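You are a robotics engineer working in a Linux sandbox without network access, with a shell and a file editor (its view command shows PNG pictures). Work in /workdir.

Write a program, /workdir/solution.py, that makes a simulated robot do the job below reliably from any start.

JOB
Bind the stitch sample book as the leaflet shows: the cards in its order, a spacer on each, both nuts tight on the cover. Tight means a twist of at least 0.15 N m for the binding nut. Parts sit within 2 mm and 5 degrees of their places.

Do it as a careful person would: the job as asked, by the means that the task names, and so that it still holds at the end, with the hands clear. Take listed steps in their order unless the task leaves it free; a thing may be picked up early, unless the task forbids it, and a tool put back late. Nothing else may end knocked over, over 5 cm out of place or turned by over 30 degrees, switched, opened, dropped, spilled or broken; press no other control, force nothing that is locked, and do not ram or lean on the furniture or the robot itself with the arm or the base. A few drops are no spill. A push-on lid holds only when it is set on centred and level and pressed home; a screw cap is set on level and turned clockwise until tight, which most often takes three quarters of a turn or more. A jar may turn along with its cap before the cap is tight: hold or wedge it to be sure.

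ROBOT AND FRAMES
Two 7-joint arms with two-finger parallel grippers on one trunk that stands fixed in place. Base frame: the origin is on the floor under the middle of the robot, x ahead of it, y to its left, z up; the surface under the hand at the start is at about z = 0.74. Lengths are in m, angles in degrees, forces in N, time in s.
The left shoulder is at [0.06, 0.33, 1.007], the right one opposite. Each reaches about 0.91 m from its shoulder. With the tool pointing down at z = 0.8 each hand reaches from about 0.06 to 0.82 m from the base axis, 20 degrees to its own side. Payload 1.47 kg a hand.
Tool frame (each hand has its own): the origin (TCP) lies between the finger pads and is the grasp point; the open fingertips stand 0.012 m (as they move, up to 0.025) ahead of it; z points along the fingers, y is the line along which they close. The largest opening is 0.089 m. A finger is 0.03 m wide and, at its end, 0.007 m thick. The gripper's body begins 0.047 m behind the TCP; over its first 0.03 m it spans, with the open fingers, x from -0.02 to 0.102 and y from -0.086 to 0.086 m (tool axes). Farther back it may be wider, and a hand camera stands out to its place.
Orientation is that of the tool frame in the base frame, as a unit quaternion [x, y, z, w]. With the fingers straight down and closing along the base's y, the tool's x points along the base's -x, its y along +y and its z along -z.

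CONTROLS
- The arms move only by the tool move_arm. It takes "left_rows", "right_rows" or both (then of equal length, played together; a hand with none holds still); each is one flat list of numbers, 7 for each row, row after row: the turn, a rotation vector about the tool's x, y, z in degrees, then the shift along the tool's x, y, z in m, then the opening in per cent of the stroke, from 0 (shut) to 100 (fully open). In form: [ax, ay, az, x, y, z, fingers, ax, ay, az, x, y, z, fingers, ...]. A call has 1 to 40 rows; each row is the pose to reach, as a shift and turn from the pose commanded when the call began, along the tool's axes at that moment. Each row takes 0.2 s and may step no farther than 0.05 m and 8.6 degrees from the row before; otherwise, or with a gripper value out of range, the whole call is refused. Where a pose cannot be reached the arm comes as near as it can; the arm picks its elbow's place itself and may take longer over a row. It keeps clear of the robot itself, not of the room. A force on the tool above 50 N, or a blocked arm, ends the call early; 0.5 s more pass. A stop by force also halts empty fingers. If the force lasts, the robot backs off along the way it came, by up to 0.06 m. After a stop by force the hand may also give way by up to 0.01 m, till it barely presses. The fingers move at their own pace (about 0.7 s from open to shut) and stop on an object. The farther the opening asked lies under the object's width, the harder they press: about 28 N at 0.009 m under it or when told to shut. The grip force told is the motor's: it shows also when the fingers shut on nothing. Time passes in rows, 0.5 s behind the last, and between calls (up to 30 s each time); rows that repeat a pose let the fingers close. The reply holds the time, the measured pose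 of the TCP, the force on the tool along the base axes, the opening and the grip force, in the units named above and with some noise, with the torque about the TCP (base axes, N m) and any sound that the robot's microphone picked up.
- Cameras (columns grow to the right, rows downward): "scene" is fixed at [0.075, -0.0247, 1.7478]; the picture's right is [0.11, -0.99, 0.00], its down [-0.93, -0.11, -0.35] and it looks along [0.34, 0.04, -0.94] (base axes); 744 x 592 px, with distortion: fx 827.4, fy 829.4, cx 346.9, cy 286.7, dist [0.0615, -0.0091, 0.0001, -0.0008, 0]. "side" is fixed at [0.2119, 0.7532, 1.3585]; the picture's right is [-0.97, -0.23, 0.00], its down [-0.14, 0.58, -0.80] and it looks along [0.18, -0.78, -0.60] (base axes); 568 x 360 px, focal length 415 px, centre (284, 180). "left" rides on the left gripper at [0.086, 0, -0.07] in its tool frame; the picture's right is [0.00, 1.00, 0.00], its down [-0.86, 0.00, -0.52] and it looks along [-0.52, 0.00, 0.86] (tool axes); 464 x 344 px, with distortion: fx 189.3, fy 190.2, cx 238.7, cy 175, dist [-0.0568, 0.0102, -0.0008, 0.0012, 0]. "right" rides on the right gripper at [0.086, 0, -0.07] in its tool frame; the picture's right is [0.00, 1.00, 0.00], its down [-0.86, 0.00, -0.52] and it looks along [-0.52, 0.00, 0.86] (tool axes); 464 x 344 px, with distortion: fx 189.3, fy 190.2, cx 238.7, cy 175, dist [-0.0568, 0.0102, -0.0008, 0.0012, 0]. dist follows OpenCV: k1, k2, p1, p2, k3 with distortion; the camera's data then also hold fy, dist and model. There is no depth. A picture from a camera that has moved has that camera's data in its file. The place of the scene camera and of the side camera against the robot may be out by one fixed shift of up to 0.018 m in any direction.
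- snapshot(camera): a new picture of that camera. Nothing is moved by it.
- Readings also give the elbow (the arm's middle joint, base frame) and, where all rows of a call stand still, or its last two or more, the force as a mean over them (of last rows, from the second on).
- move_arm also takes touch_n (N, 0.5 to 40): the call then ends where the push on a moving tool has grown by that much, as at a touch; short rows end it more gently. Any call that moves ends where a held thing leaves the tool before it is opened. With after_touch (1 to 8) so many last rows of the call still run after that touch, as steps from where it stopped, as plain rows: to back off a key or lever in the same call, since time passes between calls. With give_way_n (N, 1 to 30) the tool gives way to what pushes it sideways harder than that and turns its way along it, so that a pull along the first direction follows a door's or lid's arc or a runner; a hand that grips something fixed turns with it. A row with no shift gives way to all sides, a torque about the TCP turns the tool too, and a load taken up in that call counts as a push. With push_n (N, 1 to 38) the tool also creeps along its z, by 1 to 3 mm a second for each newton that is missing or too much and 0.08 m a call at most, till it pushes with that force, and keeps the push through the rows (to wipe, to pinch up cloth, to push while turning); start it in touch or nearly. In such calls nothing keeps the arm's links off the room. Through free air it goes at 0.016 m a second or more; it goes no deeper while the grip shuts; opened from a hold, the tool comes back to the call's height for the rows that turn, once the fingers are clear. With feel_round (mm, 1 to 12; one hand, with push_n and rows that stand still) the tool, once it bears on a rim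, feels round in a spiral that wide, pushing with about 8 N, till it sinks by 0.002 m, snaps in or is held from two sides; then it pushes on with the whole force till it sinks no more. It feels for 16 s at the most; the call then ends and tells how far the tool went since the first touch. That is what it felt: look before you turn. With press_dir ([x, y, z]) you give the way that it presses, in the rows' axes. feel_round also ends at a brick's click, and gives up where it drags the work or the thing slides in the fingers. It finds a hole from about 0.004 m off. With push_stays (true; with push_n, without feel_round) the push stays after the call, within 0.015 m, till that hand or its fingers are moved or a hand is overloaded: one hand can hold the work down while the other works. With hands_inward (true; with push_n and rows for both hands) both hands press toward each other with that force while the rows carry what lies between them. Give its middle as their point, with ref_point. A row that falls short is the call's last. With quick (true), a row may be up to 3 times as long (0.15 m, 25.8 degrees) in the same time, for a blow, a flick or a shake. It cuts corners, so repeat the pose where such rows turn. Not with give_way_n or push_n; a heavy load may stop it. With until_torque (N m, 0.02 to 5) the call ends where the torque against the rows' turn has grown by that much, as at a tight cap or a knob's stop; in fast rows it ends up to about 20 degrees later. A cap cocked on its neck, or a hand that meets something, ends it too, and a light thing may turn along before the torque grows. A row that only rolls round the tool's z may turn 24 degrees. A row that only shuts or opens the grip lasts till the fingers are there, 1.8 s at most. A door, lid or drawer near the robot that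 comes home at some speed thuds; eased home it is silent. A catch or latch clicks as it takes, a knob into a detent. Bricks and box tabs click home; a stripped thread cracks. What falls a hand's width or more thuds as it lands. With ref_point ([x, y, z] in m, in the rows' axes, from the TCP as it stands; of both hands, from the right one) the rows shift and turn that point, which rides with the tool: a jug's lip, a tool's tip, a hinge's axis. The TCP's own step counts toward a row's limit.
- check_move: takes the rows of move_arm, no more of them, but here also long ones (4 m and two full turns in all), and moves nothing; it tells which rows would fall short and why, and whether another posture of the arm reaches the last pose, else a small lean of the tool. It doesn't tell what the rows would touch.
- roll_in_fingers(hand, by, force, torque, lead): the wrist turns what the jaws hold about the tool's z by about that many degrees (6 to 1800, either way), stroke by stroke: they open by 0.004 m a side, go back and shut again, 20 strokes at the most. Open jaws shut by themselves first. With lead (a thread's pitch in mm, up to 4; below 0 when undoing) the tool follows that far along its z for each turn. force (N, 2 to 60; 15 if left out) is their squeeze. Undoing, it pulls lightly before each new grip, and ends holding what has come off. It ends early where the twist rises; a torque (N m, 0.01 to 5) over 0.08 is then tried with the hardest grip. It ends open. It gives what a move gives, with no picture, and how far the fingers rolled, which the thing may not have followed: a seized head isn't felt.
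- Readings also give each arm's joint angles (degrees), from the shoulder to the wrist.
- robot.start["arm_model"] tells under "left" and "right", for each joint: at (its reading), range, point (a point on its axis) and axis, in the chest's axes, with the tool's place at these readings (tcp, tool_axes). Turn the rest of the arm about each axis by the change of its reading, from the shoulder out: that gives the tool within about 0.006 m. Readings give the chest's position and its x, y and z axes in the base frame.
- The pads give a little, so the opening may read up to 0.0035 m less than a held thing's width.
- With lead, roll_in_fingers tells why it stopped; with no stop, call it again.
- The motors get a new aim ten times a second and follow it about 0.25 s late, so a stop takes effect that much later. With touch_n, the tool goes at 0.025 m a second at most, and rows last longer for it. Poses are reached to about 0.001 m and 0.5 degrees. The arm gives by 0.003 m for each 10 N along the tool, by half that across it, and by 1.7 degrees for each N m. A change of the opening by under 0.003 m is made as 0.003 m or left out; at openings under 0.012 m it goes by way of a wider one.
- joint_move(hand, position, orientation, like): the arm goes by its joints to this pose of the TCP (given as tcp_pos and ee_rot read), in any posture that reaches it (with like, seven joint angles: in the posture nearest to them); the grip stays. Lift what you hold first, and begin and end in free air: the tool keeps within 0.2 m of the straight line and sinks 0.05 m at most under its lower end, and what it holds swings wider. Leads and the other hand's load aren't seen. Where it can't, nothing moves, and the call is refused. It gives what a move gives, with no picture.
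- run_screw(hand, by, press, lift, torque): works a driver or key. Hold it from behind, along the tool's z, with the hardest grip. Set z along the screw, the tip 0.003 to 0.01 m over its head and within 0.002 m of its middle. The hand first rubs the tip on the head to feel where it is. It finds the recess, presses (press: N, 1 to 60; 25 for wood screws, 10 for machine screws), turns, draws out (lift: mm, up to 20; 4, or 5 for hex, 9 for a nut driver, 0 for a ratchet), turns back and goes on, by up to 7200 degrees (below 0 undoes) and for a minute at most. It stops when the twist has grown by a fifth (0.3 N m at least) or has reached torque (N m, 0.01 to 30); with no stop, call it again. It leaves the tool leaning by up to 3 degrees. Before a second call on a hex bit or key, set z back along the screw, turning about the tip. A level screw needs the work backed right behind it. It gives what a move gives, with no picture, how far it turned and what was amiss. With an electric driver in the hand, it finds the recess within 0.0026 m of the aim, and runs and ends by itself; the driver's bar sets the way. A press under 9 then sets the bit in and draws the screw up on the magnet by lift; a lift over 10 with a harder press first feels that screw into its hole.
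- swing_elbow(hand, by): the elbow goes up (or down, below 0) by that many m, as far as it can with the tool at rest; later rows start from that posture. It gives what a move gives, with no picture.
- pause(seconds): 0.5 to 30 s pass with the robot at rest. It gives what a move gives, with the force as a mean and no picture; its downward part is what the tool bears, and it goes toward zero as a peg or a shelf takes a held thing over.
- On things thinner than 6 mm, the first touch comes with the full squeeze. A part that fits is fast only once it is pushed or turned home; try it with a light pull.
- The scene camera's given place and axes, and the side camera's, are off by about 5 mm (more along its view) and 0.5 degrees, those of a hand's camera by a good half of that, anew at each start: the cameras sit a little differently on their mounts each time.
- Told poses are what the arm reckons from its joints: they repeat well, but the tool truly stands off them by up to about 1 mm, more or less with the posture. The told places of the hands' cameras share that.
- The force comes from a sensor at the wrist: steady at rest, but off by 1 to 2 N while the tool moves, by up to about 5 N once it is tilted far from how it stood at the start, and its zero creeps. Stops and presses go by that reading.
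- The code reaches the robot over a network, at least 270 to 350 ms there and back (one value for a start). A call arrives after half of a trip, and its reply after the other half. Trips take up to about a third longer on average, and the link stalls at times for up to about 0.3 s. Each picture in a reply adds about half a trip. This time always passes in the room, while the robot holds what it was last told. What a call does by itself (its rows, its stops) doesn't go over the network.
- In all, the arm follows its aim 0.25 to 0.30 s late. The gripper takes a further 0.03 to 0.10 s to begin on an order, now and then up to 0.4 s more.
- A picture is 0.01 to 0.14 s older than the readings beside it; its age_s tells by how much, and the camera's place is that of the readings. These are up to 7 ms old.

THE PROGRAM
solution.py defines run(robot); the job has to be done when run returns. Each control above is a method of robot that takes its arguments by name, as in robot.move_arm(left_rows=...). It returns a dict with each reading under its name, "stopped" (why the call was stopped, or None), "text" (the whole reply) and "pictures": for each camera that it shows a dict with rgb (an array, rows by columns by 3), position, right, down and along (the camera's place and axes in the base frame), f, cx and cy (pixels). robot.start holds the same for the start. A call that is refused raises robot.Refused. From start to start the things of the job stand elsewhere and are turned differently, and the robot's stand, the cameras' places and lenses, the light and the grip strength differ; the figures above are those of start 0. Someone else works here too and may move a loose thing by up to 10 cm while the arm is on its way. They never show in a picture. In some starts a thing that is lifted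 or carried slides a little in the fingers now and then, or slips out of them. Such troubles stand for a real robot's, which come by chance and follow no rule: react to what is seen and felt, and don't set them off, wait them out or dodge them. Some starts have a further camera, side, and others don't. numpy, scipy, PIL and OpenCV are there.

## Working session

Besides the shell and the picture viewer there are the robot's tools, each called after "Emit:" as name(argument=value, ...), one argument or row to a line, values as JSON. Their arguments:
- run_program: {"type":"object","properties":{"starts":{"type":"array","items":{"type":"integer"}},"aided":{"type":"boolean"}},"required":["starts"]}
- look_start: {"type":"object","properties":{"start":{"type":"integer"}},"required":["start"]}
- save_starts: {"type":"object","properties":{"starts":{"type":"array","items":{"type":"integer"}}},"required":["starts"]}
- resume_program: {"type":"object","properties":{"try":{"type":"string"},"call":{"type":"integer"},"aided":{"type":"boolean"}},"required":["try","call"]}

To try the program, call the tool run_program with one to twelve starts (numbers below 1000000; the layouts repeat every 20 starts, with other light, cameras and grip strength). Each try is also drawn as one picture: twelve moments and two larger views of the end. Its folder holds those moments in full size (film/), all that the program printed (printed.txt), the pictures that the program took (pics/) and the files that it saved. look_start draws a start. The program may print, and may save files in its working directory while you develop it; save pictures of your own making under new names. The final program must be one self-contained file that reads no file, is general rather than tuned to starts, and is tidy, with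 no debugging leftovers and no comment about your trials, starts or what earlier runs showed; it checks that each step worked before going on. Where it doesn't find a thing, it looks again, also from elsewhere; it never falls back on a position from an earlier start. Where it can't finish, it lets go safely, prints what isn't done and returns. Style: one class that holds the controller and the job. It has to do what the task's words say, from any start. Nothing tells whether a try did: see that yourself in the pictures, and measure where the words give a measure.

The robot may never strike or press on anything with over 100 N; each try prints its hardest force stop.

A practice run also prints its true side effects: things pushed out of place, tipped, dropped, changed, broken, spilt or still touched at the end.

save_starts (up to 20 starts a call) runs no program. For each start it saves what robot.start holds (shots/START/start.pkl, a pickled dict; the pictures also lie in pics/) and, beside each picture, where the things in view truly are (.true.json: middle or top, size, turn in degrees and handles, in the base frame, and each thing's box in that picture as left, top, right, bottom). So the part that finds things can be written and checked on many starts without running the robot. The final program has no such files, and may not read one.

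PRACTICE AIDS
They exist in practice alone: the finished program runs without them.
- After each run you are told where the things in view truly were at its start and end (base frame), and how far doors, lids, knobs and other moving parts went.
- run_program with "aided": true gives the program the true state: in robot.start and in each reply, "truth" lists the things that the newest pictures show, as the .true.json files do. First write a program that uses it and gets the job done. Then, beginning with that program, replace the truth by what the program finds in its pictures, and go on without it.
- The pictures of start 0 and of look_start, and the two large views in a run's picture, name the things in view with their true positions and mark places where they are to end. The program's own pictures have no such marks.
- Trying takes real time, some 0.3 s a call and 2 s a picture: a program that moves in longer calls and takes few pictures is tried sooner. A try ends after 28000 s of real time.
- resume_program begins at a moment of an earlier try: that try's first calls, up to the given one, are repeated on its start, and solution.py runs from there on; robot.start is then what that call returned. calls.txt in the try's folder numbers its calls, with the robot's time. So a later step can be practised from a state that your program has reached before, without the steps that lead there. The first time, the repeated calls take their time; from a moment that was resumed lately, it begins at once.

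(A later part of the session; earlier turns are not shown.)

```bash
cd /workdir && sed -n 760,1030p src/c_job.py
```

```text
            for arm in self.arms.values():
                arm.book = moved @ arm.book
            self.book = self.arm.book
        return fit([view], JIG, self.book, (0.3, 0.3, 0, 0, 0, 0.05), reaches=(2, 1.2, 0.8)).pose

    def thread_on(self):
        """Brings the held part down the posts and lets it go; tells whether it got there."""
        shape = self.held.shape
        on_book = inverse(self.book) @ min(self.seats(), key=lambda seat: (
            not self.feasible(self.hand, self.tool_for(seat)), abs(self.wrist_at(self.hand, self.tool_for(seat)))))
        clear = POST_HEIGHT + shape.height - on_book[2, 3]
        for dx, dy in ((0, 0), (0, 0), (0, 1.2), (0, -1.2), (1.2, 0), (-1.2, 0)):
            view = self.look_from(self.tool_for(self.book @ shift(0, -0.012, clear + 0.016) @ on_book))
            if self.see_held(view) is None or tilt_of(self.held.grip) > 22:
                break
            seat = self.sight_book(view) @ shift(dx * MM, dy * MM) @ on_book
            self.move(*(self.tool_for(shift(z=clear + gap) @ seat) for gap in (0.014, 0.005)), step=0.005)
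            if self.holds() and self.descend(shift(z=clear - 0.0055) @ seat, 0.0015):
                pose = self.see_held(self.look())
                if pose is not None and tilt_of(pose) < 3 and pose[2, 3] < seat[2, 3] + clear - 0.003 and apart(pose, seat) < 0.003:
                    self.descend(shift(z=self.standoff(seat)) @ seat, 0.002)
                    self.let_go()
                    self.rise()
                    return True
            self.rise()
            if not self.holds():
                break
        self.put_aside()
        return False

    def descend(self, part_pose, tolerance):
        """Lowers the held part to a pose; a rub on the posts may take a second, firmer go."""
        goal = shift(z=part_pose[2, 3] - (self.arm.aim @ self.held.grip)[2, 3]) @ self.arm.aim
        return any(self.holds() and self.lower(goal, force) < tolerance for force in (3, 4, 6))

    def standoff(self, seat):
        """How far over its seat the held part is when the fingertips meet what lies there."""
        shape = self.held.shape
        tips = carried(self.tool_for(seat), box((-0.015, 0.015), (0,), (fingertip(shape.width),)))
        return max(0.0, seat[2, 3] - (0 if shape is SPACER else shape.height) - tips[:, 2].min()) + 0.0003

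    def on_posts(self, part):
        seat = self.seat(self.layers) @ shift(y=LAYERS[self.layers].spine - part.shape.spine)
        return apart(seat, part.pose) < 0.005 and askew(seat, part.pose) < 20

    def press_home(self):
        """Presses on the newest part beside the posts, rubbing it about if it hangs; tells whether it sits at its height."""
        for x in (0,) if self.layers < len(LAYERS) - 2 else (0.028, -0.028):
            top = (self.layers + 1) * CARD.height
            high = self.gauge((x, CARD.spine + 0.004, top), 4, [(post, CARD.spine + 0.0035, POST_HEIGHT) for post in POSTS])
            for _ in range(3):
                note('pressed', self.layers, x, high * 1e3)  # DEV
                if high < 0.001:
                    break
                bearing = shift(z=-0.0012) @ self.arm.aim
                self.move(*(shift(dx * MM, dy * MM) @ bearing for dx, dy in ((1, 1), (-1, 1), (-1, -1), (1, -1), (0, 0))), step=0.001)
                high = self.lower(at_height(bearing, self.book[2, 3] + top + fingertip(0) - 0.004), 5) - 0.004
            self.rise()
            if abs(high) > 0.0014:
                return False
        return True

    def lay(self, colour):
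        """Puts the next flat part on the posts."""
        shape = LAYERS[self.layers]
        count = SAMPLES - self.layers // 2 if shape is SPACER else 1
        for _ in range(ATTEMPTS):
            plan = self.locate(shape, colour, count)
            if plan and (self.on_posts(plan.part) and self.press_home()
                         or self.take(plan) and self.thread_on() and self.press_home()):
                self.loose = [part for part in self.loose if not self.on_posts(part)]
                self.layers, self.misses = self.layers + 1, []
                return
        raise RuntimeError(f'a {shape.name} would not go onto the posts')

    # ------------------------------------------------------------ the nuts

    def nut_slip(self, view):
        """How far the held nut's hole is from where it was last known to be in the fingers."""
        before = view.tool @ self.held.hole
        found = find_hole(view, before) if self.holds() else None
        note('nut', found is not None and untwist(inverse(before) @ found))  # DEV
        if found is None:
            return np.inf
        self.held.hole = inverse(view.tool) @ found
        return apart(before, found)

    def weigh(self):
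        """The downward force on the tool at rest."""
        self.readings = self.robot.pause(seconds=1)
        note('weight', self.reading('wrist_force'))  # DEV
        return -self.reading('wrist_force')[2]

    def enters(self, goal):
        """Tries the held nut on a post's tip, first beside its hole and then with it; tells whether it went on.
        One that stays high may have caught all the same: then a light pull feels the book's weight."""
        beside = goal @ shift(y=0.0042)
        self.move(at_height(beside, self.arm.aim[2, 3]))
        self.move(shift(z=0.006) @ beside, step=0.005)
        tip = self.lower(shift(z=-0.005) @ beside, 3, 0.0012) - 0.005
        note('on tip', tip * 1e3)  # DEV
        above, deep = shift(z=tip + 0.0015), shift(z=tip - PILOT - 0.001)
        if tip < -0.004 or not self.move(above @ beside, above @ goal):
            return False
        free = self.weigh()
        if any(self.holds() and self.lower(deep @ goal, force, 0.0012) < 0.0025 for force in (3, 5)):
            return True
        caught = self.move(above @ goal) and self.weigh() > free + 0.7
        if caught:
            self.lower(deep @ goal, 4, 0.0012)
        return caught

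    def set_nut(self):
        """Sets the held nut on the next post's tip and lets it go. Gives the tool's pose round it on its seat, or None."""
        for dx, dy in ((0, 0), (0, 0), (-1.2, 0), (1.2, 0), (0, 1), (0, -1)):
            tool = self.over_post(self.hand)
            view = self.look_from(at_height(tool @ shift(x=-self.arm.camera[0, 3]), self.travel_height() + 0.008))
            if self.nut_slip(view) > 0.0005:
                break
            guess = at_height(shift(*tool[:3, 3]), self.book[2, 3] + POST_HEIGHT)
            tip = find_post(view, guess)
            note('post', tip is not None and untwist(inverse(guess) @ tip))  # DEV
            if tip is None:
                tip = self.sight_book(view) @ shift(POSTS[len(self.fastened)], COVER.spine, POST_HEIGHT)
            bottom = (tool @ self.held.grip @ shift(z=-NUT.height))[:3, 3]
            if self.enters(shift(*tip[:3, 3] - bottom) @ tool @ shift(dx * MM, dy * MM)):
                self.let_go()
                tool = shift(*tip[:2, 3] - tool[:2, 3]) @ tool
                self.move(shift(z=POST_HEIGHT - PILOT - STACK_HEIGHT) @ tool)
                return tool
            self.rise()
        self.put_aside()
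        return None

    def stroke(self, degrees, squeeze, sink=0.0, **options):
        """Winds the open hand back, grips the nut and turns it (clockwise above zero); tells whether a twist stopped it."""
        self.arm.gap, way = NUT.width + 0.012, np.sign(degrees)
        self.roll(way * min(168 - abs(degrees) - way * self.wrist(self.hand), -1.0))
        self.arm.gap = NUT.width - squeeze
        self.roll(degrees, sink + PITCH * degrees / 360, **options)
        note('stroke', self.wrist(self.hand), self.readings['stopped'])  # DEV
        return 'torque' in (self.readings['stopped'] or '')

    def has_nut(self):
        return abs(self.reading('finger_gap') - NUT.width) < 0.0038

    def tighten(self):
        """Turns the nut slowly with a firm grip; tells whether the twist came up to the mark."""
        return any(self.stroke(110, 0.012, rate=3, until_torque=TIGHT) for _ in range(4))

    def leave_nut(self):
        self.fingers(NUT.width + 0.016)
        self.rise()

    def regrip(self, tool):
        """Brings the open fingers round a nut that is on its post."""
        self.arm.gap = NUT.width + 0.016
        self.travel(shift(z=0.014) @ tool)
        return self.lower(tool, 4, 0.004) < 0.002

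    def screw_down(self, tool):
        """Runs the nut between the open fingers down and tightens it; tells whether it is tight on the cover.
        One that stays high is taken off again."""
        hand, tight = self.hand, False
        for count in range(12):
            tight = self.stroke(336, 0.006, 0.0008 * (count == 0), until_torque=0.1) and self.tighten()
            if tight or not self.has_nut():
                break
        there = self.has_nut()
        self.leave_nut()
        if not there:
            return False
        nut = inverse(self.book) @ tool @ NUT_GRIP
        high = self.gauge((*nut[:2, 3], STACK_HEIGHT + NUT.height), 3, [(0, COVER.spine, STACK_HEIGHT)])
        self.rise()
        note('nut height', high * 1e3, tight)  # DEV
        if tight and abs(high) < 0.0014:
            self.fastened.append((hand, inverse(self.book) @ tool))
            return True
        if high > -0.0014:
            self.unscrew(shift(z=high) @ tool, POST_HEIGHT - STACK_HEIGHT - high)
        return False

    def unscrew(self, tool, length):
        """Undoes a nut that has this length of its post in it, and puts it aside."""
        self.loose = [part for part in self.loose if apart(part.pose, tool) > 0.01]
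        stuck = not self.regrip(tool)
        for _ in range(int(max(0.0, length - PILOT) / PITCH * 1.2) + 2):
            stuck = stuck or self.stroke(-336, 0.012, until_torque=0.8)
        if stuck:
            raise RuntimeError('a nut is stuck on its post')
        self.held = SimpleNamespace(shape=NUT, tint=None, grip=NUT_GRIP, gap=NUT.width - 0.001)
        self.put_aside()

    def start_nut(self, plan):
        """Gets a nut onto the next post, unless it is there, and the open fingers round it. Gives what set_nut gives."""
        seat = self.nut_seat(len(self.fastened))
        high = plan.part.pose[2, 3] - seat[2, 3]
        if apart(plan.part.pose, seat) > 0.005 or high < -0.004:
            return self.set_nut() if self.take(plan) else None
        tool = shift(*plan.part.pose[:2, 3] - seat[:2, 3]) @ self.over_post(self.hand)
        if self.regrip(shift(z=np.clip(high, 0, POST_HEIGHT - PILOT - STACK_HEIGHT)) @ tool):
            return tool
        self.rise()
        return None

    def fasten(self):
        """Puts a nut on the next post and tightens it."""
        for _ in range(ATTEMPTS):
            plan = self.locate(NUT, None, len(POSTS) - len(self.fastened))
            tool = self.start_nut(plan) if plan else None
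            if tool is not None and self.screw_down(tool):
                self.loose, self.misses = [part for part in self.loose if apart(part.pose, tool) > 0.01], []
                return
        raise RuntimeError('a nut would not go down its post')

    def retighten(self):
        """Tries the first nut again, now that the second has drawn the stack together."""
        hand, tool = self.fastened[0]
        self.use(hand)
        if not (self.regrip(self.book @ tool) and self.tighten()):
            raise RuntimeError('the first nut did not come tight again')
        self.leave_nut()

    # ------------------------------------------------------------ the job

    def bind(self):
        views = [self.view_of(camera, self.readings['pictures'][camera]) for camera in ('scene', *HANDS)]
        self.find_book(views)
        self.to_do.pop(0)
        order = self.read_leaflet(views)
        self.to_do.pop(0)
        note('order', np.round(order, 2).tolist())  # DEV
        for hand in self.hands():
            self.calibrate(hand)
        for view in views:
            self.survey([view], NUT)
        self.order = order  # DEV
        stage('ready', self)  # DEV
        for layer, shape in enumerate(LAYERS):
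            self.lay(order[layer // 2] if shape is CARD else None)
            self.to_do.pop(0)
        stage('stacked', self)  # DEV
        for step in (self.fasten, self.fasten, self.retighten):
            step()
            self.to_do.pop(0)

    def clear_away(self):
        """Leaves nothing in the hand, and takes it out of the way."""
        if self.held:
            self.put_aside()
        if self.hand:
            self.fingers(min(STROKE, self.reading('finger_gap') + 0.012))
            self.rise()
            self.park()

    def run(self):
        try:
            self.bind()
        except (RuntimeError, self.robot.Refused) as trouble:
            print(f'Stopped because {trouble}. Not done: {", ".join(self.to_do)}.')
        else:
            print('The book is bound and both nuts are tight.')
        self.clear_away()


def run(robot):
    Binder(robot).run()
```

```bash
cd /workdir && cat src/a_vision.py
```

```text
"""Binds the stitch sample book: cards and spacers onto the posts, then the cover and two nuts.

Poses are 4x4 matrices. A part's frame lies in the middle of its top face, with x along its
length and y toward its holes. The book's frame is that of the back cover.
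"""
import contextlib
import itertools
from types import SimpleNamespace

import cv2
import numpy as np
from scipy.optimize import linear_sum_assignment
from scipy.spatial.distance import cdist
from scipy.spatial.transform import Rotation

MM = 0.001
DEG = np.pi / 180

TABLE_GUESS = 0.74          # the table's height, until a finger has felt the back cover
BOARD_DEPTH = 0.003         # the board's top lies this far under the back cover's top
TABLE_DEPTH = 0.009         # and the table this far
REST_HEIGHT = 0.009         # the top of a flat part on its rests stands this far over it
POST_HEIGHT = 0.041         # and the posts' tips this far
POSTS = (0.05, -0.05)       # where they stand along the book
BOARD = ((-0.38, -0.235), (0.38, 0.085))    # the board's corners in the book's frame
PILOT = 0.003               # the unthreaded length at a post's tip
PITCH = 0.0008
SAMPLES = 5
TIGHT = 0.26                # N m; the job asks for 0.15 at least
STROKE = 0.0888             # the fingers' full opening


# ---------------------------------------------------------------- poses

def frame(rotation=np.eye(3), position=(0, 0, 0)):
    pose = np.eye(4)
    pose[:3, :3], pose[:3, 3] = rotation, position
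    return pose


def shift(x=0.0, y=0.0, z=0.0):
    return frame(position=(x, y, z))


def turn(axis, degrees):
    return frame(Rotation.from_euler(axis, degrees, degrees=True).as_matrix())


def twist(vector):
    """The pose of a shift (m) and a rotation vector (rad)."""
    return frame(Rotation.from_rotvec(vector[3:6]).as_matrix(), vector[:3])


def untwist(pose):
    return np.concatenate([pose[:3, 3], Rotation.from_matrix(pose[:3, :3]).as_rotvec()])


def inverse(pose):
    return np.linalg.inv(pose)


def carried(pose, points):
    return np.asarray(points) @ pose[:3, :3].T + pose[:3, 3]


def yaw_of(pose):
    return np.arctan2(pose[1, 0], pose[0, 0]) / DEG


def tilt_of(pose):
    return np.arccos(min(1.0, abs(pose[2, 2]))) / DEG


def levelled(pose):
    return shift(*pose[:3, 3]) @ turn('z', yaw_of(pose))


def headed(pose, direction):
    """The pose turned about its own z until its x lies as near as it can to a direction."""
    x, y, _ = direction @ pose[:3, :3]
    return pose @ turn('z', np.arctan2(y, x) / DEG)


def at_height(pose, z):
    return shift(z=z - pose[2, 3]) @ pose


def wrapped(degrees):
    return (degrees + 180) % 360 - 180


def apart(first, second):
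    """The level distance between two poses."""
    return float(np.linalg.norm(first[:2, 3] - second[:2, 3]))


def changed(poses, changes):
    """Poses after shifts (mm) and turns (degrees) along their own axes, a row of six numbers each."""
    moves = np.tile(np.eye(4), (len(changes), 1, 1))
    moves[:, :3, :3] = Rotation.from_rotvec(changes[:, 3:] * DEG).as_matrix()
    moves[:, :3, 3] = changes[:, :3] * MM
    return poses @ moves


def variations(pose, x=(0,), y=(0,), z=(0,), roll=(0,), pitch=(0,), yaw=(0,)):
    """The pose with every mix of these changes."""
    return changed(pose, np.array(list(itertools.product(x, y, z, roll, pitch, yaw)), float))


def steps(limit, step):
    count = int(round(limit / step))
    return np.arange(-count, count + 1) * step


def box(xs, ys, zs):
    return np.array(list(itertools.product(xs, ys, zs)), float)


# ---------------------------------------------------------------- shapes
# Measures are given in mm. An edge point is a row of six numbers: its place, and the
# direction that leads off its face.

def segment(start, end, outward, z=0.0, spacing=3.0):
    start, end = np.array(start, float), np.array(end, float)
    length = np.linalg.norm(end - start)
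    along = np.linspace(2, length - 2, max(2, int(length / spacing))) / length
    return np.array([[*(start + share * (end - start)) * MM, z * MM, *outward, 0] for share in along])


def outline(x0, x1, y0, y1, z=0.0, spacing=3.0):
    return np.vstack([segment((x0, y0), (x1, y0), (0, -1), z, spacing),
                      segment((x0, y1), (x1, y1), (0, 1), z, spacing),
                      segment((x0, y0), (x0, y1), (-1, 0), z, spacing / 2),
                      segment((x1, y0), (x1, y1), (1, 0), z, spacing / 2)])


def ring(x, y, radius, count=16, hole=True):
    angles = np.arange(count) * 2 * np.pi / count
    spokes = np.column_stack([np.cos(angles), np.sin(angles), np.zeros(count)])
    return np.hstack([((x, y, 0) + radius * spokes) * MM, -spokes if hole else spokes])


def patch(xs, ys, z=0.0):
    return box(xs, ys, [z]) * MM


def slab(length, width, x=0, y=0, z=0):
    """Points all over a level rectangle."""
    xs, ys = (np.linspace(-size / 2, size / 2, int(size / 3) + 2) for size in (length, width))
    return patch(xs + x, ys + y, z)


def mirrored(edges):
    return np.vstack([edges * (sx, sy, 1, sx, sy, 1) for sx in (1, -1) for sy in (1, -1)])


def make_shape(name, size, edges, spine=0, face=None, white=None, colour=None, raised=(), rests=()):
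    """spine: where along y the holes lie. face, white: points of its own colour and of its label.
    colour: its tint. raised, rests: slabs that stand on it, and those that it is laid out on."""
    length, width, height = np.array(size) * MM
    return SimpleNamespace(name=name, length=length, width=width, height=height, edges=np.vstack(edges),
                           spine=spine * MM, face=face, white=white, colour=colour,
                           top=np.vstack([slab(*size[:2]), *raised]), rests=rests)


TAN = np.array([0.15, 0.28])    # a spacer's tint
HOLES = [ring(-50, 20, 3), ring(50, 20, 3)]
BARS = [slab(8, 44, x, 0, -3) for x in (-40, 40)]
CARD = make_shape('card', (150, 56, 3), [outline(-75, 75, -28, 28), outline(-66, 66, -23, 7, 2.8), *HOLES], 20,
                  face=patch(steps(40, 8), (15, 19, 23)), white=patch((-62, -60, 60, 62), steps(9, 3) - 8, 2.8),
                  raised=[slab(132, 30, 0, -8, 2.8)], rests=BARS)
COVER = make_shape('front cover', (150, 56, 3), [outline(-75, 75, -28, 28), outline(-50, 50, -20, 2, 0.2), *HOLES], 20,
                   face=patch(steps(40, 8), (10, 16, 22)), white=patch(steps(45, 9), (-17, -1)), rests=BARS)
SPACER = make_shape('spacer', (150, 16, 3), [outline(-75, 75, -8, 8), ring(-50, 0, 3), ring(50, 0, 3)],
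                    face=patch((-66, -60, -36, -24, -12, 0, 12, 24, 36, 60, 66), (-3, 0, 3)), colour=TAN,
                    rests=[slab(8, 12, x, 0, -3) for x in (-35, 35)])
LAYERS = [CARD, SPACER] * SAMPLES + [COVER]
STACK_HEIGHT = sum(shape.height for shape in LAYERS)
NUT_RIM, NUT_HOLE = ring(0, 0, 12, 36, hole=False), ring(0, 0, 2.3)
NUT = make_shape('nut', (24, 24, 13), [NUT_RIM, NUT_HOLE])
NUT_PROFILE = np.array([(11.7, -0.3), (11.9, -7.5), (6.3, -13)]) * MM     # radius and height of its outer corners
KNOB = shift(z=-0.004)      # the middle of its knurled part
# How a nut can lie: its tilt, the headings to try, how far its heading may sway, and a handicap for rarer ways.
NUT_LIES = ((0, 1, 1, 0), (42, 16, 8, 0.03), (90, 24, 8, 0.03), (180, 1, 1, 0.12))
JIG = make_shape('jig', (170, 76, 3), [mirrored(np.vstack([
    segment((85, 17), (85, 38), (1, 0), 0, 1.5), segment((64, 38), (85, 38), (0, 1), 0, 1.5)]))],
    raised=[slab(5, 5, x / MM, 20, POST_HEIGHT / MM) for x in POSTS])
BACK = make_shape('back cover', (154, 60, 3),
                  [segment((-62, side * 30), (62, side * 30), (0, side)) for side in (1, -1)]
                  + [segment((side * 77, -15), (side * 77, 15), (side, 0), 0, 1.5) for side in (1, -1)] + [JIG.edges], 20,
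                  face=patch(steps(64, 8), (-12, -4, 4, 12)))
LEAFLET = make_shape('leaflet', (420, 306, 0), [outline(-210, 210, 0, 306, 0, 16), outline(16, 186, 12, 79, 0, 8),
                                                outline(46, 157, 23, 48, 0, 8)])
LEAFLET_SLOPE = turn('x', 60)
PLATE_SKETCH = outline(-75.5, 75.5, -28.5, 28.5, 0, 8)
STRIP_SKETCH = np.vstack([outline(-75, 75, -8, 8, 0, 8), ring(-50, 0, 3, 4), ring(50, 0, 3, 4)])


def body(shape, pose, margin=0.0, depth=None):
    x, y = shape.length / 2 + margin, shape.width / 2 + margin
    return carried(pose, box((-x, x), (-y, y), (0, -(shape.height if depth is None else depth))))


def fingertip(gap):
    """How far the fingertips stand ahead of the TCP at an opening."""
    return float(np.sqrt(0.0564 ** 2 - (gap / 2 - 0.0087) ** 2) - 0.0314)


# ---------------------------------------------------------------- pictures

def make_view(picture):
    axes = Rotation.from_matrix(np.column_stack([picture['right'], picture['down'], picture['along']]))
    rgb = np.asarray(picture['rgb'], np.float32)
    free = np.zeros(rgb.shape[:2], np.uint8)
    free[4:-4, 4:-4] = 1
    return SimpleNamespace(
        rgb=rgb, free=free, camera=frame(axes.as_matrix(), picture['position']), maps={},
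        focal=np.array([picture['f'], picture.get('fy', picture['f'])]),
        centre=np.array([picture['cx'], picture['cy']]), distortion=np.array(picture.get('dist', np.zeros(5))))


def project(view, points, camera=None):
    camera = view.camera if camera is None else camera
    local = (np.asarray(points) - camera[:3, 3]) @ camera[:3, :3]
    depth = np.maximum(local[..., 2], 0.002)
    x, y = np.clip(local[..., 0] / depth, -2, 2), np.clip(local[..., 1] / depth, -2, 2)
    k1, k2, p1, p2, k3 = view.distortion
    r = x * x + y * y
    gain = 1 + r * (k1 + r * (k2 + r * k3))
    bent = [x * gain + 2 * p1 * x * y + p2 * (r + 2 * x * x), y * gain + p1 * (r + 2 * y * y) + 2 * p2 * x * y]
    return np.stack(bent, -1) * view.focal + view.centre


def sharpness(view, pose):
    """Pixels per mm at a place."""
    return view.focal[0] * MM / np.linalg.norm(pose[:3, 3] - view.camera[:3, 3])


def slid(view, pose, z):
    """The pose moved along the line of sight to another height."""
    sight = pose[:3, 3] - view.camera[:3, 3]
    return shift(*sight * (z - pose[2, 3]) / sight[2]) @ pose


def sample(image, pixels, method=cv2.INTER_CUBIC):
    flat = pixels.reshape(len(pixels), -1, 2).astype(np.float32)
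    values = cv2.remap(image, flat, None, method, borderMode=cv2.BORDER_CONSTANT)
    return values.reshape(pixels.shape[:-1] + image.shape[2:])


def visible(view, pixels):
    return sample(view.free, pixels, cv2.INTER_NEAREST) > 0


def without(view, *bodies):
    """The view with all that lies behind these convex bodies marked as not to be looked at."""
    free = view.free.copy()
    for corners in bodies:
        ahead = corners[(corners - view.camera[:3, 3]) @ view.camera[:3, 2] > 0.01]
        if len(ahead) > 2:
            hull = cv2.convexHull(np.round(project(view, ahead)).astype(np.int32))
            cv2.fillConvexPoly(free, hull, 0)
            cv2.polylines(free, [hull], True, 0, 3)
    return SimpleNamespace(**{**vars(view), 'free': free, 'maps': {}})


def gripper_bodies(tool, gap):
    inner, tip, wide = gap / 2, fingertip(gap), (-0.016, 0.016)
    finger = [box(wide, (inner, inner + 0.007), (tip - 0.06, tip)),
              box(wide, (inner, inner + 0.014), (tip - 0.06, tip - 0.018)),
              np.vstack([box(wide, (inner + 0.002, inner + 0.028), (tip - 0.06, tip - 0.04)),
                         box(wide, (0.008, 0.075), (-0.07,))])]
    palm = box((-0.03, 0.03), (-0.05, 0.05), (-0.08, -0.059))
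    return [carried(tool, corners) for corners in [palm, *finger, *(part * (1, -1, 1) for part in finger)]]


def colour_at(view, points):
    """The median log colour at these points, or None where too few of them show."""
    pixels = project(view, points)
    pixels = pixels[visible(view, pixels)]
    if len(pixels) < 4:
        return None
    return np.log(np.maximum(np.median(sample(view.rgb, pixels), 0), 0) + 4)


def tint(log_colour):
    """Red against green and yellow against blue, whatever the brightness."""
    red, green, blue = np.moveaxis(log_colour, -1, 0)
    return np.stack([(red - green) / 2 ** 0.5, (red + green - 2 * blue) / 6 ** 0.5], -1)


def rectify(view, plane, xs, ys):
    """The picture laid onto a plane's grid (rows follow ys), and where it shows anything."""
    grid = np.stack(np.meshgrid(xs, ys, [0.0]), -1)[:, :, 0]
    pixels = project(view, carried(plane, grid))
    return np.maximum(sample(view.rgb, pixels, cv2.INTER_LINEAR), 0), visible(view, pixels)


# ---------------------------------------------------------------- fitting shapes to edges

def edge_maps(rgb, free, spread, colour=None):
    """For each of sixteen directions, how clearly (0 to 1) the colour changes across it nearby.
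    Where a tint is given, only those edges count that lead off something of that tint."""
    smooth = cv2.GaussianBlur(np.log(rgb + 25), (0, 0), 0.9)
    gx, gy = (cv2.Sobel(smooth, cv2.CV_32F, *order, scale=0.125) for order in ((1, 0), (0, 1)))
    xx, xy, yy = (gx * gx).sum(2), (gx * gy).sum(2), (gy * gy).sum(2)
    ways = [(np.cos(angle), np.sin(angle)) for angle in np.arange(16) * np.pi / 8]
    across = [np.sqrt(np.maximum(xx * c * c + 2 * xy * c * s + yy * s * s, 0)) for c, s in ways[:8]]
    free = cv2.erode(free.astype(np.uint8), np.ones((5, 5), np.uint8))
    if colour is not None:
        off = np.linalg.norm(tint(np.log(cv2.GaussianBlur(rgb, (0, 0), 0.7) + 4)) - colour, axis=-1)
        alike = np.clip((0.33 - off) / 0.15, 0, 1).astype(np.float32)
    maps = []
    for k, (c, s) in enumerate(ways[:8 if colour is None else 16]):
        clear = np.maximum(across[k % 8] - 1.5 * across[(k + 4) % 8] - 0.008, 0) * free
        clear = (clear / (clear + 0.025)).astype(np.float32)
        if colour is not None:
            clear *= cv2.warpAffine(alike, np.array([[1, 0, 1.8 * c], [0, 1, 1.8 * s]]), alike.shape[::-1])
        maps.append(cv2.GaussianBlur(cv2.dilate(clear, np.ones((spread, spread), np.uint8)), (0, 0), spread / 4))
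    return np.array(maps * (16 // len(maps)))


def direction_bin(directions):
    return np.round(np.arctan2(directions[..., 1], directions[..., 0]) / (np.pi / 8)).astype(int) % 16


def unit(vectors):
    return vectors / (np.linalg.norm(vectors, axis=-1, keepdims=True) + 1e-12)


def nut_outline(eye):
    """Points on a nut's outline as seen from a place in its frame, the outward and the lengthwise directions."""
    sight = unit(eye - KNOB[:3, 3])
    first = unit(np.cross(sight, (1, 0.01, 0)))
    normals = NUT_RIM[:, 3:4] * first + NUT_RIM[:, 4:5] * np.cross(sight, first)
    level = normals * (1, 1, 0)
    corners = NUT_PROFILE[(np.stack([np.linalg.norm(level, axis=-1), normals[..., 2]], -1) @ NUT_PROFILE.T).argmax(-1)]
    return unit(level) * corners[..., :1] + corners[..., 1:] * (0, 0, 1), normals, np.cross(sight, normals)


def seen_edges(view, shape, edges, poses, camera):
    """Edge points for one pose or a stack of them: in the part's frame, as pixels, and the
    unit direction in the picture that leads off the face. Seen from below, the underside counts."""
    axes = np.swapaxes(poses[..., :3, :3], -1, -2)
    eye = np.swapaxes(axes @ (camera[:3, 3] - poses[..., :3, 3])[..., None], -1, -2)
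    points = edges[:, :3] - (eye[..., 2:] < 0) * np.array([0, 0, shape.height])
    normals = np.broadcast_to(edges[:, 3:], points.shape).copy()
    tangents = np.cross((0, 0, 1), normals)
    if shape is NUT:
        rim = slice(len(NUT_RIM))
        points[..., rim, :], normals[..., rim, :], tangents[..., rim, :] = nut_outline(eye)
    places = points @ axes + poses[..., None, :3, 3]
    pixels = project(view, places, camera)
    across = unit(project(view, places + 1e-4 * tangents @ axes, camera) - pixels)[..., ::-1] * (-1, 1)
    side = ((project(view, places + 1e-4 * normals @ axes, camera) - pixels) * across).sum(-1, keepdims=True)
    return points, pixels, np.where(side < 0, -across, across)


def agreement(views, shape, poses, spread):
    """For each of many poses, how well (0 to 1) the shape's edges agree with the pictures."""
    edges = shape.edges[::max(1, len(shape.edges) // 60)]
    scores = np.zeros(len(poses))
    for view in views:
        key = spread, shape.colour is None
        if key not in view.maps:
            view.maps[key] = edge_maps(view.rgb, view.free, spread, shape.colour)
        for first in range(0, len(poses), 2000):
            _, pixels, across = seen_edges(view, shape, edges, poses[first:first + 2000], view.camera)
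            column, row = np.moveaxis(np.clip(np.round(pixels), 0, np.array(view.free.shape[::-1]) - 1).astype(int), -1, 0)
            hits = view.maps[key][direction_bin(across), row, column].sum(1)
            scores[first:first + 2000] += hits / np.maximum(view.free[row, column].sum(1), 0.6 * len(edges))
    return scores / len(views)


def likeliest(views, shape, poses, count=3, spread=3):
    return poses[np.argsort(-agreement(views, shape, poses, spread))[:count]]


def brass_level(profile, on_rim):
    """What falls off along lines that lead out of a nut: yellow or glare at its rim, brightness at its hole."""
    logs = np.log(profile + 4)
    glare = np.maximum(logs[..., 0] - logs[:, -1:, 0], 0)
    return np.where(on_rim[:, None], tint(logs)[..., 1] + 0.5 * glare, logs[..., 0])


def trace(view, shape, pose, reach, camera):
    """Finds, within reach (pixels) of each visible edge point, the first clear change of colour."""
    points, pixels, across = seen_edges(view, shape, shape.edges, pose, camera)
    eye = carried(inverse(pose), camera[:3, 3])
    edge_on = shape.width / MM * sharpness(view, pose) * abs(eye[2]) < 4.5 * np.hypot(eye[1], eye[2])
    shown = visible(view, pixels - 2 * across) & visible(view, pixels + 2 * across) & (shape is NUT or not edge_on)
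    points, pixels, across = points[shown], pixels[shown], across[shown]
    endwise = np.abs(shape.edges[shown, 3]) > 0.7
    if not shown.any():
        return SimpleNamespace(points=points, pixels=pixels, across=across, endwise=endwise, shown=endwise)
    offsets = steps(reach + 1, 0.25)
    along = across[:, ::-1] * (-1, 1)
    comb = offsets[:, None, None] * across[:, None, None] + steps(0.8, 0.8)[:, None] * along[:, None, None]
    profile = np.maximum(sample(view.rgb, pixels[:, None, None] + comb).mean(2), 0)
    if shape is NUT:
        shine = brass_level(profile, np.flatnonzero(shown) < len(NUT_RIM)) * profile.mean((1, 2))[:, None]
        slope = shine[:, :-4] - shine[:, 4:]
    else:
        outward = shape.edges[shown, 3:]
        neighbours = (cdist(points, points) < 0.0065) & (outward @ outward.T > 0.8)
        profile = np.tensordot(neighbours / neighbours.sum(1, keepdims=True), profile, 1)      # evens out the grain
        slope = np.linalg.norm(profile[:, :-4] - profile[:, 4:], axis=2)
    before, middle, after = slope[:, :-2], slope[:, 1:-1], slope[:, 2:]
    peaks = middle * (middle > before) * (middle >= after)
    clear = peaks > np.maximum(0.45 * peaks.max(1), 0.045 * profile.mean((1, 2)))[:, None]
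    pick = np.arange(len(points)), clear.argmax(1)
    bend = np.minimum(before[pick] - 2 * middle[pick] + after[pick], -1e-9)
    found = offsets[3:-3][pick[1]] + 0.25 * np.clip(0.5 * (before[pick] - after[pick]) / bend, -1, 1)
    keep = clear.any(1)
    return SimpleNamespace(points=points[keep], pixels=(pixels + found[:, None] * across)[keep],
                           across=across[keep], endwise=endwise[keep], shown=endwise)


def fit(views, shape, pose, slack, mount_slack=(0, 0), reaches=(3, 2, 1.2, 0.8), seeds=None):
    """Fits a shape's pose to its edges in one or more views, and with it a camera's mount if asked.

    slack is how far the pose may be off: x, y, z in mm and roll, pitch, yaw in degrees. Edges are
    sought within each of the reaches (mm) in turn, at first round the seeds, if each view has its
    own idea of the pose. The result's support is the share of the visible edges that lie where
    the pose puts them, with those along the shape and across it counted alike.
    """
    scale = np.repeat([MM, DEG, MM, DEG], 3) * np.concatenate([slack, np.repeat(mount_slack, 3)])
    loose = np.flatnonzero(scale)

    def poses(values):
        change = np.zeros(12)
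        change[loose] = values * scale[loose]
        return pose @ twist(change[:6]), twist(change[6:])

    def misses(values):
        part, mount = poses(values)
        return np.concatenate([((project(view, carried(part, seen.points), view.camera @ mount) - seen.pixels)
                                * seen.across).sum(1) for view, seen in zip(views, traces)])

    values = np.zeros(len(loose))
    for reach in np.maximum(np.array(reaches) * max(sharpness(view, pose) for view in views), 1.5):
        part, mount = poses(values)
        traces = [trace(view, shape, seed, reach, view.camera @ mount)
                  for view, seed in zip(views, seeds or [part] * len(views))]
        errors, seeds = misses(values), None
        slopes = np.column_stack([(misses(values + 1e-3 * way) - errors) / 1e-3 for way in np.eye(len(loose))])
        change = np.zeros(len(loose))
        for width in reach * np.array([1, 0.5, 0.3, 0.2, 0.2, 0.2]):
            weighted = slopes.T / (1 + ((errors + slopes @ change) / width) ** 2)
            change = -np.linalg.solve(weighted @ slopes + np.eye(len(loose)), weighted @ errors + values)
        values = values + change
    part, mount = poses(values)
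    agree = np.concatenate([seen.endwise for seen in traces])[np.abs(misses(values)) < 0.6]
    shown, whole = np.concatenate([seen.shown for seen in traces]), np.abs(shape.edges[:, 3]) > 0.7
    shares = [(agree == kind).sum() / max((shown == kind).sum(), 0.45 * (whole == kind).sum() * len(views))
              for kind in (True, False)]
    return SimpleNamespace(shape=shape, pose=part, mount=mount, support=float(np.sqrt(np.prod(shares))))


def best(fits):
    return max(fits, key=lambda found: found.support, default=None)
```

```bash
cd /workdir && cat src/b_find.py && cat src/z_dev.py && cat exp/d1.py && cat dev/z1.py dev/ed.py
```

```text
# ---------------------------------------------------------------- finding things

def peaks(score, floor, radius, count):
    """The rows and columns of the highest peaks that stand this many cells apart."""
    highest = cv2.dilate(score, np.ones((2 * radius + 1,) * 2, np.uint8))
    rows, columns = np.nonzero((score >= highest) & (score > floor))
    order = np.argsort(-score[rows, columns])[:count]
    return zip(rows[order], columns[order])


def askew(first, second):
    """The angle between the lengths of two flat parts."""
    return np.arccos(min(1.0, abs(first[:3, 0] @ second[:3, 0]))) / DEG


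def in_line(first, second, across, degrees):
    """Whether two flat parts' poses differ by little more than a shift along their length."""
    x, y, _ = carried(inverse(levelled(first)), second[:3, 3])
    return abs(x) < 0.06 and abs(y) < across and askew(first, second) < degrees


def distinct(fits, same):
    kept = []
    for found in sorted(fits, key=lambda found: -found.support):
        if not any(same(other.pose, found.pose) for other in kept):
            kept.append(found)
    return kept


def sweep(view, shape, centre, radius, count):
    """Level poses round a place, best first, at which the picture shows an outline like the shape's."""
    cell, border, sketch = 0.002, 45, STRIP_SKETCH if shape is SPACER else PLATE_SKETCH
    offsets = steps(radius + shape.length / 2, cell)
    rgb, free = rectify(view, shift(*centre), offsets, offsets)
    maps = np.pad(edge_maps(rgb, free, 3, shape.colour), ((0, 0), (border, border), (border, border)))
    score, yaws = np.zeros(free.shape, np.float32), np.zeros(free.shape)
    for yaw in range(0, 180, 3):
        corners = np.round(carried(turn('z', yaw), sketch[:, :3])[:, :2] / cell).astype(int) + border
        total = np.zeros_like(score)
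        for direction, (column, row) in zip(direction_bin(carried(turn('z', yaw), sketch[:, 3:])), corners):
            total += maps[direction, row:row + len(offsets), column:column + len(offsets)]
        yaws[total > score] = yaw
        score = np.maximum(score, total)
    score *= np.maximum(*np.abs(np.meshgrid(offsets, offsets))) <= radius
    spots = [SimpleNamespace(support=score[row, column],
                             pose=shift(*centre) @ shift(offsets[column], offsets[row]) @ turn('z', yaws[row, column]))
             for row, column in peaks(score / len(sketch), 0.2, 3, 4 * count)]
    return [spot.pose for spot in distinct(spots, lambda *poses: in_line(*poses, 0.005, 7))[:count]]


def shade(view, found):
    """The log colour of a card's or cover's face against its own white, or None."""
    face, white = (colour_at(view, carried(found.pose, points)) for points in (found.shape.face, found.shape.white))
    return None if face is None or white is None else face - white


def looks_right(view, found):
    """Whether the colours at a flat part's fitted pose suit its shape."""
    face = colour_at(view, carried(found.pose, found.shape.face))
    if face is None:
        return False
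    if found.shape is SPACER:
        return np.linalg.norm(tint(face) - TAN) < 0.3
    if found.shape is BACK:
        around = colour_at(view, carried(found.pose, patch(steps(48, 8), (-38, 38))))
        pixels = project(view, carried(found.pose, BACK.face))
        plain = np.log(np.maximum(sample(view.rgb, pixels[visible(view, pixels)]).mean(1), 1)).std() < 0.25
        return around is not None and plain and face[0] < around[0] - 0.25
    against = shade(view, found)
    if against is None:
        return False
    if found.shape is COVER:
        return against.mean() < -0.6 and tint(against).max() < 0
    return against.max() < 0.25 and np.linalg.norm(tint(against)) > 0.2


def tilted_fit(views, shape, pose):
    """Fits a flat part that the first view shows near a level pose, however high and tilted it lies."""
    chance, count = np.random.default_rng(0), 3000
    changes = chance.normal(0, (10, 3, 0, 7, 7, 3), (count, 6))
    changes[::3, 3] = chance.uniform(-1, 1, count // 3) * (90 if shape is SPACER else 50)
    poses = changed(np.array([slid(views[0], pose, pose[2, 3] + rise * MM) for rise in chance.triangular(-14, -4, 40, count)]),
                    changes)
    if shape is not SPACER:
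        poses[::2] = poses[::2] @ turn('z', 180)
    for spread, reach in ((5, 1), (5, 0.7), (3, 0.5), (3, 0.35), (3, 0.2)):
        poses = likeliest(views, shape, poses, 24, spread)
        changes = chance.normal(0, (8, 3, 4, 24 if shape is SPACER else 8, 4, 2), (720, 6))
        poses = np.concatenate([poses, changed(np.tile(poses, (30, 1, 1)), reach * changes)])
    found = best(fit(views, shape, guess, (3, 3, 3, 6, 3, 2)) for guess in likeliest(views, shape, poses, 8)[::7])
    if shape is SPACER and found.pose[2, 2] < 0:
        found.pose = found.pose @ shift(z=-shape.height) @ turn('x', 180)
    return found


def level_fit(view, shape, pose):
    if shape is BACK:       # it is sought before the camera's distance is known well
        guesses = [variations(slid(view, pose, pose[2, 3] + rise * MM), steps(9, 1.5), steps(6, 1.5)) for rise in steps(18, 3)]
        pose = likeliest([view], shape, np.concatenate(guesses), 1)[0]
    options = []
    for half in (0,) if shape.white is None else (0, 180):
        guess = likeliest([view], shape, variations(pose @ turn('z', half), steps(5, 1), steps(4, 1), yaw=steps(1.5, 1.5)), 1, 1)[0]
        options.append(fit([view], shape, guess, (3, 3, 4, 0.5, 0.5, 2), reaches=(2, 1.5, 1, 0.8)))
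    return best(option for option in options if looks_right(view, option))


def find_flat(views, shape, centre, radius, count, tilted=False):
    """The flat parts of a shape that lie within a radius of a place, best first; level ones only, unless asked."""
    fits = []
    for first, view in enumerate(views):
        for pose in sweep(view, shape, centre, radius, count):
            if any(found.support > 0.85 and apart(slid(view, found.pose, centre[2]), pose) < 0.006 for found in fits):
                continue
            found = tilted_fit(views[first:] + views[:first], shape, pose) if tilted else level_fit(view, shape, pose)
            if found and found.support > (0.73 if shape is not BACK and not tilted else 0.6) and looks_right(view, found):
                found.tint = tint(shade(view, found)) if shape is CARD else None
                fits.append(found)
    return distinct(fits, lambda *poses: in_line(*poses, 0.008, 8))


def brass_only(view):
    """The view with brass shown white and all else black."""
    rgb = cv2.GaussianBlur(view.rgb, (0, 0), 0.7)
    glare = np.clip((rgb.max(-1) - 180) / 50, 0, 1)
    brass = np.clip((tint(np.log(rgb + 4))[..., 1] + 0.3 * glare - 0.42) / 0.2, 0, 1) * np.clip(rgb[..., 0] / 25 - 1, 0, 1)
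    return SimpleNamespace(**{**vars(view), 'rgb': np.dstack([100 * brass.astype(np.float32)] * 3), 'maps': {}})


def brass_spots(brass, centre, radius, count):
    """Places, best first, where there is a round spot of brass of a nut's size."""
    cell = 0.0015
    offsets = steps(radius, cell)
    rgb, free = rectify(brass, shift(*centre), offsets, offsets)
    amount, free = rgb[..., 0] / 100, free.astype(np.float32)
    x, y = np.meshgrid(steps(0.024, cell), steps(0.024, cell))
    distance, sector = np.hypot(x, y), np.floor(np.arctan2(y, x) / (np.pi / 4)) % 8

    def mean(mask):
        kernel = mask.astype(np.float32)
        return cv2.filter2D(amount * free, -1, kernel) / np.maximum(cv2.filter2D(free, -1, kernel), 0.6 * mask.sum())

    around = np.sort([mean((distance > 0.018) & (distance < 0.024) & (sector == k)) for k in range(8)], 0)[-3]
    score = (mean(distance < 0.012) - around).astype(np.float32)
    return [shift(*centre) @ shift(offsets[column], offsets[row]) for row, column in peaks(score, 0.25, 8, count)]


def brass_share(views, pose):
    """The share of a nut's outline that has more brass just inside it than just outside."""
    falls = []
    for view in views:
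        _, pixels, across = seen_edges(view, NUT, NUT.edges, pose, view.camera)
        pairs = np.stack([pixels + step * sharpness(view, pose) * across for step in (-3, 3)], 1)[:len(NUT_RIM)]
        level = brass_level(np.maximum(sample(view.rgb, pairs), 0), np.full(len(pairs), True))
        falls += list((level[:, 0] - level[:, 1])[visible(view, pairs).all(1)])
    return np.clip(np.array(falls) / 0.25, 0, 1).sum() / max(len(falls), 16)


def find_nuts(views, centre, radius, count, rises=(0,)):
    """The nuts within a radius of a place, best first; rises (mm) are heights to try against the place's."""
    brass, fits = [brass_only(view) for view in views], []
    for view in brass:
        for spot in brass_spots(view, centre, radius, count):
            if any(apart(slid(view, found.pose @ KNOB, centre[2]), spot) < 0.01 for found in fits):
                continue
            middles = np.concatenate([variations(slid(view, spot, centre[2] + rise * MM), steps(3, 1.5), steps(3, 1.5))
                                      for rise in rises])
            middles = likeliest(brass, NUT, middles @ inverse(KNOB), 40) @ KNOB
            options = []
            for tilt, ways, sway, handicap in NUT_LIES[:None if len(views) > 1 else 2]:
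                guesses = np.concatenate([middles @ turn('z', way * 360 / ways) @ turn('x', tilt) @ inverse(KNOB)
                                          for way in range(ways)])
                found = best(fit(views, NUT, guess, (2, 2, 2, 1, sway, 0), reaches=(2, 1.5, 1, 0.8))
                             for guess in likeliest(brass, NUT, guesses, 3, 1))
                found.support -= handicap
                options.append(found)
            found = best(options)
            found.options, found.share = options, brass_share(views, found.pose)  # DEV
            if found.support > 0.48 and brass_share(views, found.pose) > 0.95:
                found.tint = None
                fits.append(found)
    return distinct(fits, lambda *poses: apart(*poses) < 0.015)


def posts_side(views, poses):
    """Above zero where the posts stand on the +y side of the back cover's pose in each view, else below."""
    evidence = 0.0
    for (view, book), side, x in itertools.product(zip(views, poses), (1, -1), (50, -50)):
        post, left, right = (colour_at(view, carried(book, box((x + dx,), (side * 20 + dy,), np.arange(24, 40, 2)) * MM))
                             for dx, dy in ((0, 0), (6, 6), (-6, -6)))
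        if post is not None and left is not None and right is not None:
            evidence += side * max(0.0, tint(post)[1] - max(tint(left)[1], tint(right)[1]))
    return evidence


def find_post(view, guess):
    """The pose of a post's tip, seen from straight above against the dark cover, or None."""
    offsets = steps(0.006, 0.00025)
    rgb, free = rectify(view, guess @ shift(z=-PILOT), offsets, offsets)
    brass = rgb[..., 0] - rgb[..., 2]
    low, high = np.percentile(brass, (30, 97))
    weight = np.clip((brass - low) / (high - low + 1e-6) * 2.5 - 0.5, 0, 1)
    if not free.all() or high - low < 15 or not 8 < weight.sum() * 0.25 ** 2 < 45:
        return None
    return guess @ shift(weight.sum(0) @ offsets / weight.sum(), weight.sum(1) @ offsets / weight.sum())


def find_hole(view, guess):
    """The pose of a nut's top by its dark hole, which lies in a guess's plane and near its x axis, or None."""
    xs, ys = steps(0.012, 0.00025), steps(0.007, 0.00025)
    light, (x, y) = rectify(view, guess, xs, ys)[0].sum(-1) + 12, np.meshgrid(xs, ys)
    dip = cv2.GaussianBlur(np.log(light), (0, 0), 12) - cv2.GaussianBlur(np.log(light), (0, 0), 5)
    deepest = np.argmax(dip * (np.abs(x) < 0.007) * (np.abs(y) < 0.003))
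    distance = np.hypot(x - x.flat[deepest], y - y.flat[deepest])
    weight = np.clip(0.75 - light / np.median(light[(distance > 0.004) & (distance < 0.006)]), 0, 1) * (distance < 0.0038)
    note('hole', weight.sum() * 0.25 ** 2)  # DEV
    if not 1.2 < weight.sum() * 0.25 ** 2 < 14:
        return None
    return guess @ shift(np.average(x, weights=weight), np.average(y, weights=weight))


def find_leaflet(view, foot):
    """Fits the leaflet, which stands on the table somewhere near a pose for the middle of its foot."""
    guesses = variations(foot, steps(240, 8), steps(96, 6), yaw=steps(24, 2)) @ LEAFLET_SLOPE
    fits = []
    for rough in likeliest([view], LEAFLET, guesses, 6, 7):
        near = variations(rough @ inverse(LEAFLET_SLOPE), steps(9, 3), steps(9, 3), steps(6, 3), yaw=steps(2, 1))
        fits.append(fit([view], LEAFLET, likeliest([view], LEAFLET, near @ LEAFLET_SLOPE, 1)[0], (4, 4, 4, 1, 1, 1)))
    return best(fits)


def read_order(view, leaflet, tints):
    """The cards' tints in the order of the leaflet's steps 2 to 6, or None where that isn't plain."""
    strength, counts = np.linalg.norm(tints, axis=1), []
    for step in range(1, SAMPLES + 1):
        left, bottom = -201 + 100.5 * (step % 4), 186 - 89 * (step // 4)
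        rgb, free = rectify(view, leaflet, (left + np.arange(4, 97, 0.7)) * MM, (bottom + np.arange(22, 68, 0.7)) * MM)
        if free.mean() < 0.9:
            return None
        colours = np.log(rgb[free] + 4)
        paper = np.median(colours[colours.sum(1) >= np.percentile(colours.sum(1), 80)], 0)
        seen = tint(colours - paper)
        along = seen @ tints.T / strength
        off_hue = np.arccos(np.clip(along / (np.linalg.norm(seen, axis=1, keepdims=True) + 1e-9), -1, 1)) / DEG
        counts.append((np.clip(along / strength - 0.3, 0, 0.7) ** 2 * np.exp(-(off_hue / 16) ** 2)).sum(0))
    shares = np.array(counts) / (np.sum(counts, 0) + 1e-9)
    panels, cards = linear_sum_assignment(-np.log(shares + 1e-3))
    note('shares', np.round(shares[:, cards], 2).tolist())  # DEV
    return tints[cards] if (shares.argmax(0)[cards] == panels).all() else None


import pickle, time, traceback
T0 = time.time()
LOG = []
OUT = []
real_print = print


def print(*a):
    OUT.append(' '.join(str(x) for x in a))


np.set_printoptions(precision=2, suppress=True, linewidth=200)


def fmt(x):
    if isinstance(x, np.ndarray) and x.shape == (6,):
        return '[%.1f %.1f %.1f | %.2f %.2f %.2f]' % (*(x[:3] * 1e3), *(x[3:] / DEG))
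    if isinstance(x, (list, tuple)):
        return '(' + ' '.join(fmt(y) for y in x) + ')'
    if isinstance(x, float):
        return '%.4g' % x
    return str(x)


def note(tag, *a):
    if tag == 'play':
        s, n, e, o, astray = a
        r = s.readings
        extra = [l for l in r['text'].split('\n') if not l.startswith(('left_', 'right_', 'chest', 'clock', 'stopped', 'left joints', 'right joints'))]
        print('   #%d t%.0f w%.0f %s n%d %s y%.0f j%.0f e%s F%s Tz%.2f g%.1f/%.0f %s %s %s %s' % (
            CALLS[0], r['clock'], time.time() - T0, s.hand[0], n, fmt(tuple(s.reading('tcp_pos'))), yaw_of(s.arm.aim), s.wrist(s.hand), fmt(e),
            fmt(s.reading('wrist_force')), s.reading('ft_torque')[2], s.reading('finger_gap') * 1e3, s.reading('grip_force'),
            o or '', 'ASTRAY' if astray else '', (r['stopped'] or '').replace('the force on the tool changed by as much as was asked','TOUCH').split('; the commanded')[0][:110], [x[:150] for x in extra if x] or ''))
    else:
        print(tag, *[fmt(x) for x in a])


def stage(name, binder):
    print('STAGE', name, binder.readings['clock'], round(time.time() - T0), CALLS[0])
    state = {k: v for k, v in vars(binder).items() if k != 'robot'}
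    pickle.dump(state, open('state_%s.pkl' % name, 'wb'))
    if name == STOP_AT:
        raise RuntimeError('dev stop')


CALLS = [0]
DROP = []
make = Binder


class Spy:
    def __init__(self, robot):
        self._r, self.start, self.Refused, self.last = robot, robot.start, robot.Refused, robot.start

    def __getattr__(self, name):
        def call(**k):
            CALLS[0] += 1
            drop = name == 'move_arm' and DROP and DROP.pop()
            if drop:
                key = next(x for x in k if x.endswith('_rows'))
                rows = np.array(k[key]).reshape(-1, 7)
                at = int(drop * len(rows))
                rows[at:, 6] += 17
                k[key] = rows[:at + 3].ravel().tolist()
                print('INJECTED drop at row', at, 'of', len(rows))
            r = getattr(self._r, name)(**k)
            if drop:
                r['stopped'] = 'the held thing left the tool'
            if name == 'snapshot':
                print('   #%d PIC %d %s' % (CALLS[0], len(LOG), k['camera']))
                LOG.append((len(LOG), k['camera'], dict(r), dict(self.last)))
            else:
                self.last = r
            return r
        return call


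def run(robot):
    try:
        make(Spy(robot)).run()
    except Exception:
        print(traceback.format_exc())
    print('wall', time.time() - T0, 'epoch', T0)
    pickle.dump(LOG, open('log.pkl', 'wb'))
    open('trace.txt', 'w').write('\n'.join(OUT) + '\n')
    real_print('\n'.join((l[-500:] if l.startswith('Trace') else l[:160]) for l in OUT if l.startswith(('Stopped', 'The book', 'Traceback', 'wall', 'EXP'))))

class Dropper(Binder):
    def __init__(self, robot):
        super().__init__(robot)
        self.rng = np.random.default_rng(int(abs(np.sum(robot.start['pictures']['scene']['position'])) * 1e6) + SEED)
        self.done = set()

    def maybe(self, key, p):
        if key not in self.done:
            self.done.add(key)
            if self.rng.random() < p:
                DROP.append(min(0.97, self.rng.uniform(0.25, 1.1)))
                print('DROPPING', key, 't%.0f' % self.readings['clock'])

    def thread_on(self):
        self.maybe(self.layers, P_FLAT)
        return super().thread_on()

    def set_nut(self):
        self.maybe(20 + len(self.fastened), P_NUT)
        return super().set_nut()

make = Dropper
exec(open('dev/geo.py').read())
import re,glob
def binder(run):
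    b=Binder.__new__(Binder); vars(b).update(pickle.load(open(f'runs/{run}/state_ready.pkl','rb'))); return b
def vec(s): 
    v=np.array([float(x) for x in s.replace('|',' ').split()]); return np.r_[v[:3]*MM,v[3:]*DEG]
if __name__=='__main__':
  for run in sys.argv[1:]:
    b=binder(run);L=load(run);pic=None;layer=0;rows=[]
    lines=open(f'runs/{run}/trace.txt').read().split('\n')
    print(run)
    for i,l in enumerate(lines):
        m=re.search(r'PIC (\d+)',l)
        if m: pic=int(m[1])
        if l.startswith('jig') and lines[i-1].startswith('held'):
            nxt=next((x for x in lines[i:] if x.startswith('pressed')),None)
            if not nxt: continue
            layer=int(nxt.split()[1]);high=float(nxt.split()[3])
            if len(rows)>16: break
            held=twist(vec(re.findall(r'\[(.*?)\]',lines[i-1])[1]))
            t,c,r,last=L[pic];b.readings=last;b.hand=c;book=b.arm.book
            v=b.view_of(c,r['pictures'][c])
            stack=body(CARD,book@shift(z=(layer+1)*.003),.001,(layer+1)*.003)
            v=without(v,body(LAYERS[layer],held,.001),stack)
            f0=fit([v],JIG,book,(0.3,0.3,0,0,0,0.05),reaches=(2,1.2,.8))
            gs=likeliest([v],JIG,variations(book,steps(4.5,1.5),steps(3,1.5),steps(4,1)),3)
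            f=best(fit([v],JIG,g,(2,2,2,0,0,0.1),reaches=(1.5,1.2,.8)) for g in [book,*gs])
            rows.append(1)
            print(' ',pic,c[0],layer,'j2 %4d'%last[c+'_joint angles'][1],'%.2f'%f0.support,p6(inverse(book)@f0.pose)[[0,1,5]],'%.2f'%f.support,p6(inverse(book)@f.pose)[[0,1,2,5]],'touch %.1f'%(high+.1*layer))
class Ed:
    def __init__(s,p): s.p=p; s.s=open(p).read()
    def rep(s,a,b,n=1):
        assert s.s.count(a)==n,(s.s.count(a),a)
        s.s=s.s.replace(a,b)
    def block(s,start,end,new):
        i=s.s.index(start);j=s.s.index(end,i)
        s.s=s.s[:i]+new+s.s[j:]
    def save(s): open(s.p,'w').write(s.s)
```

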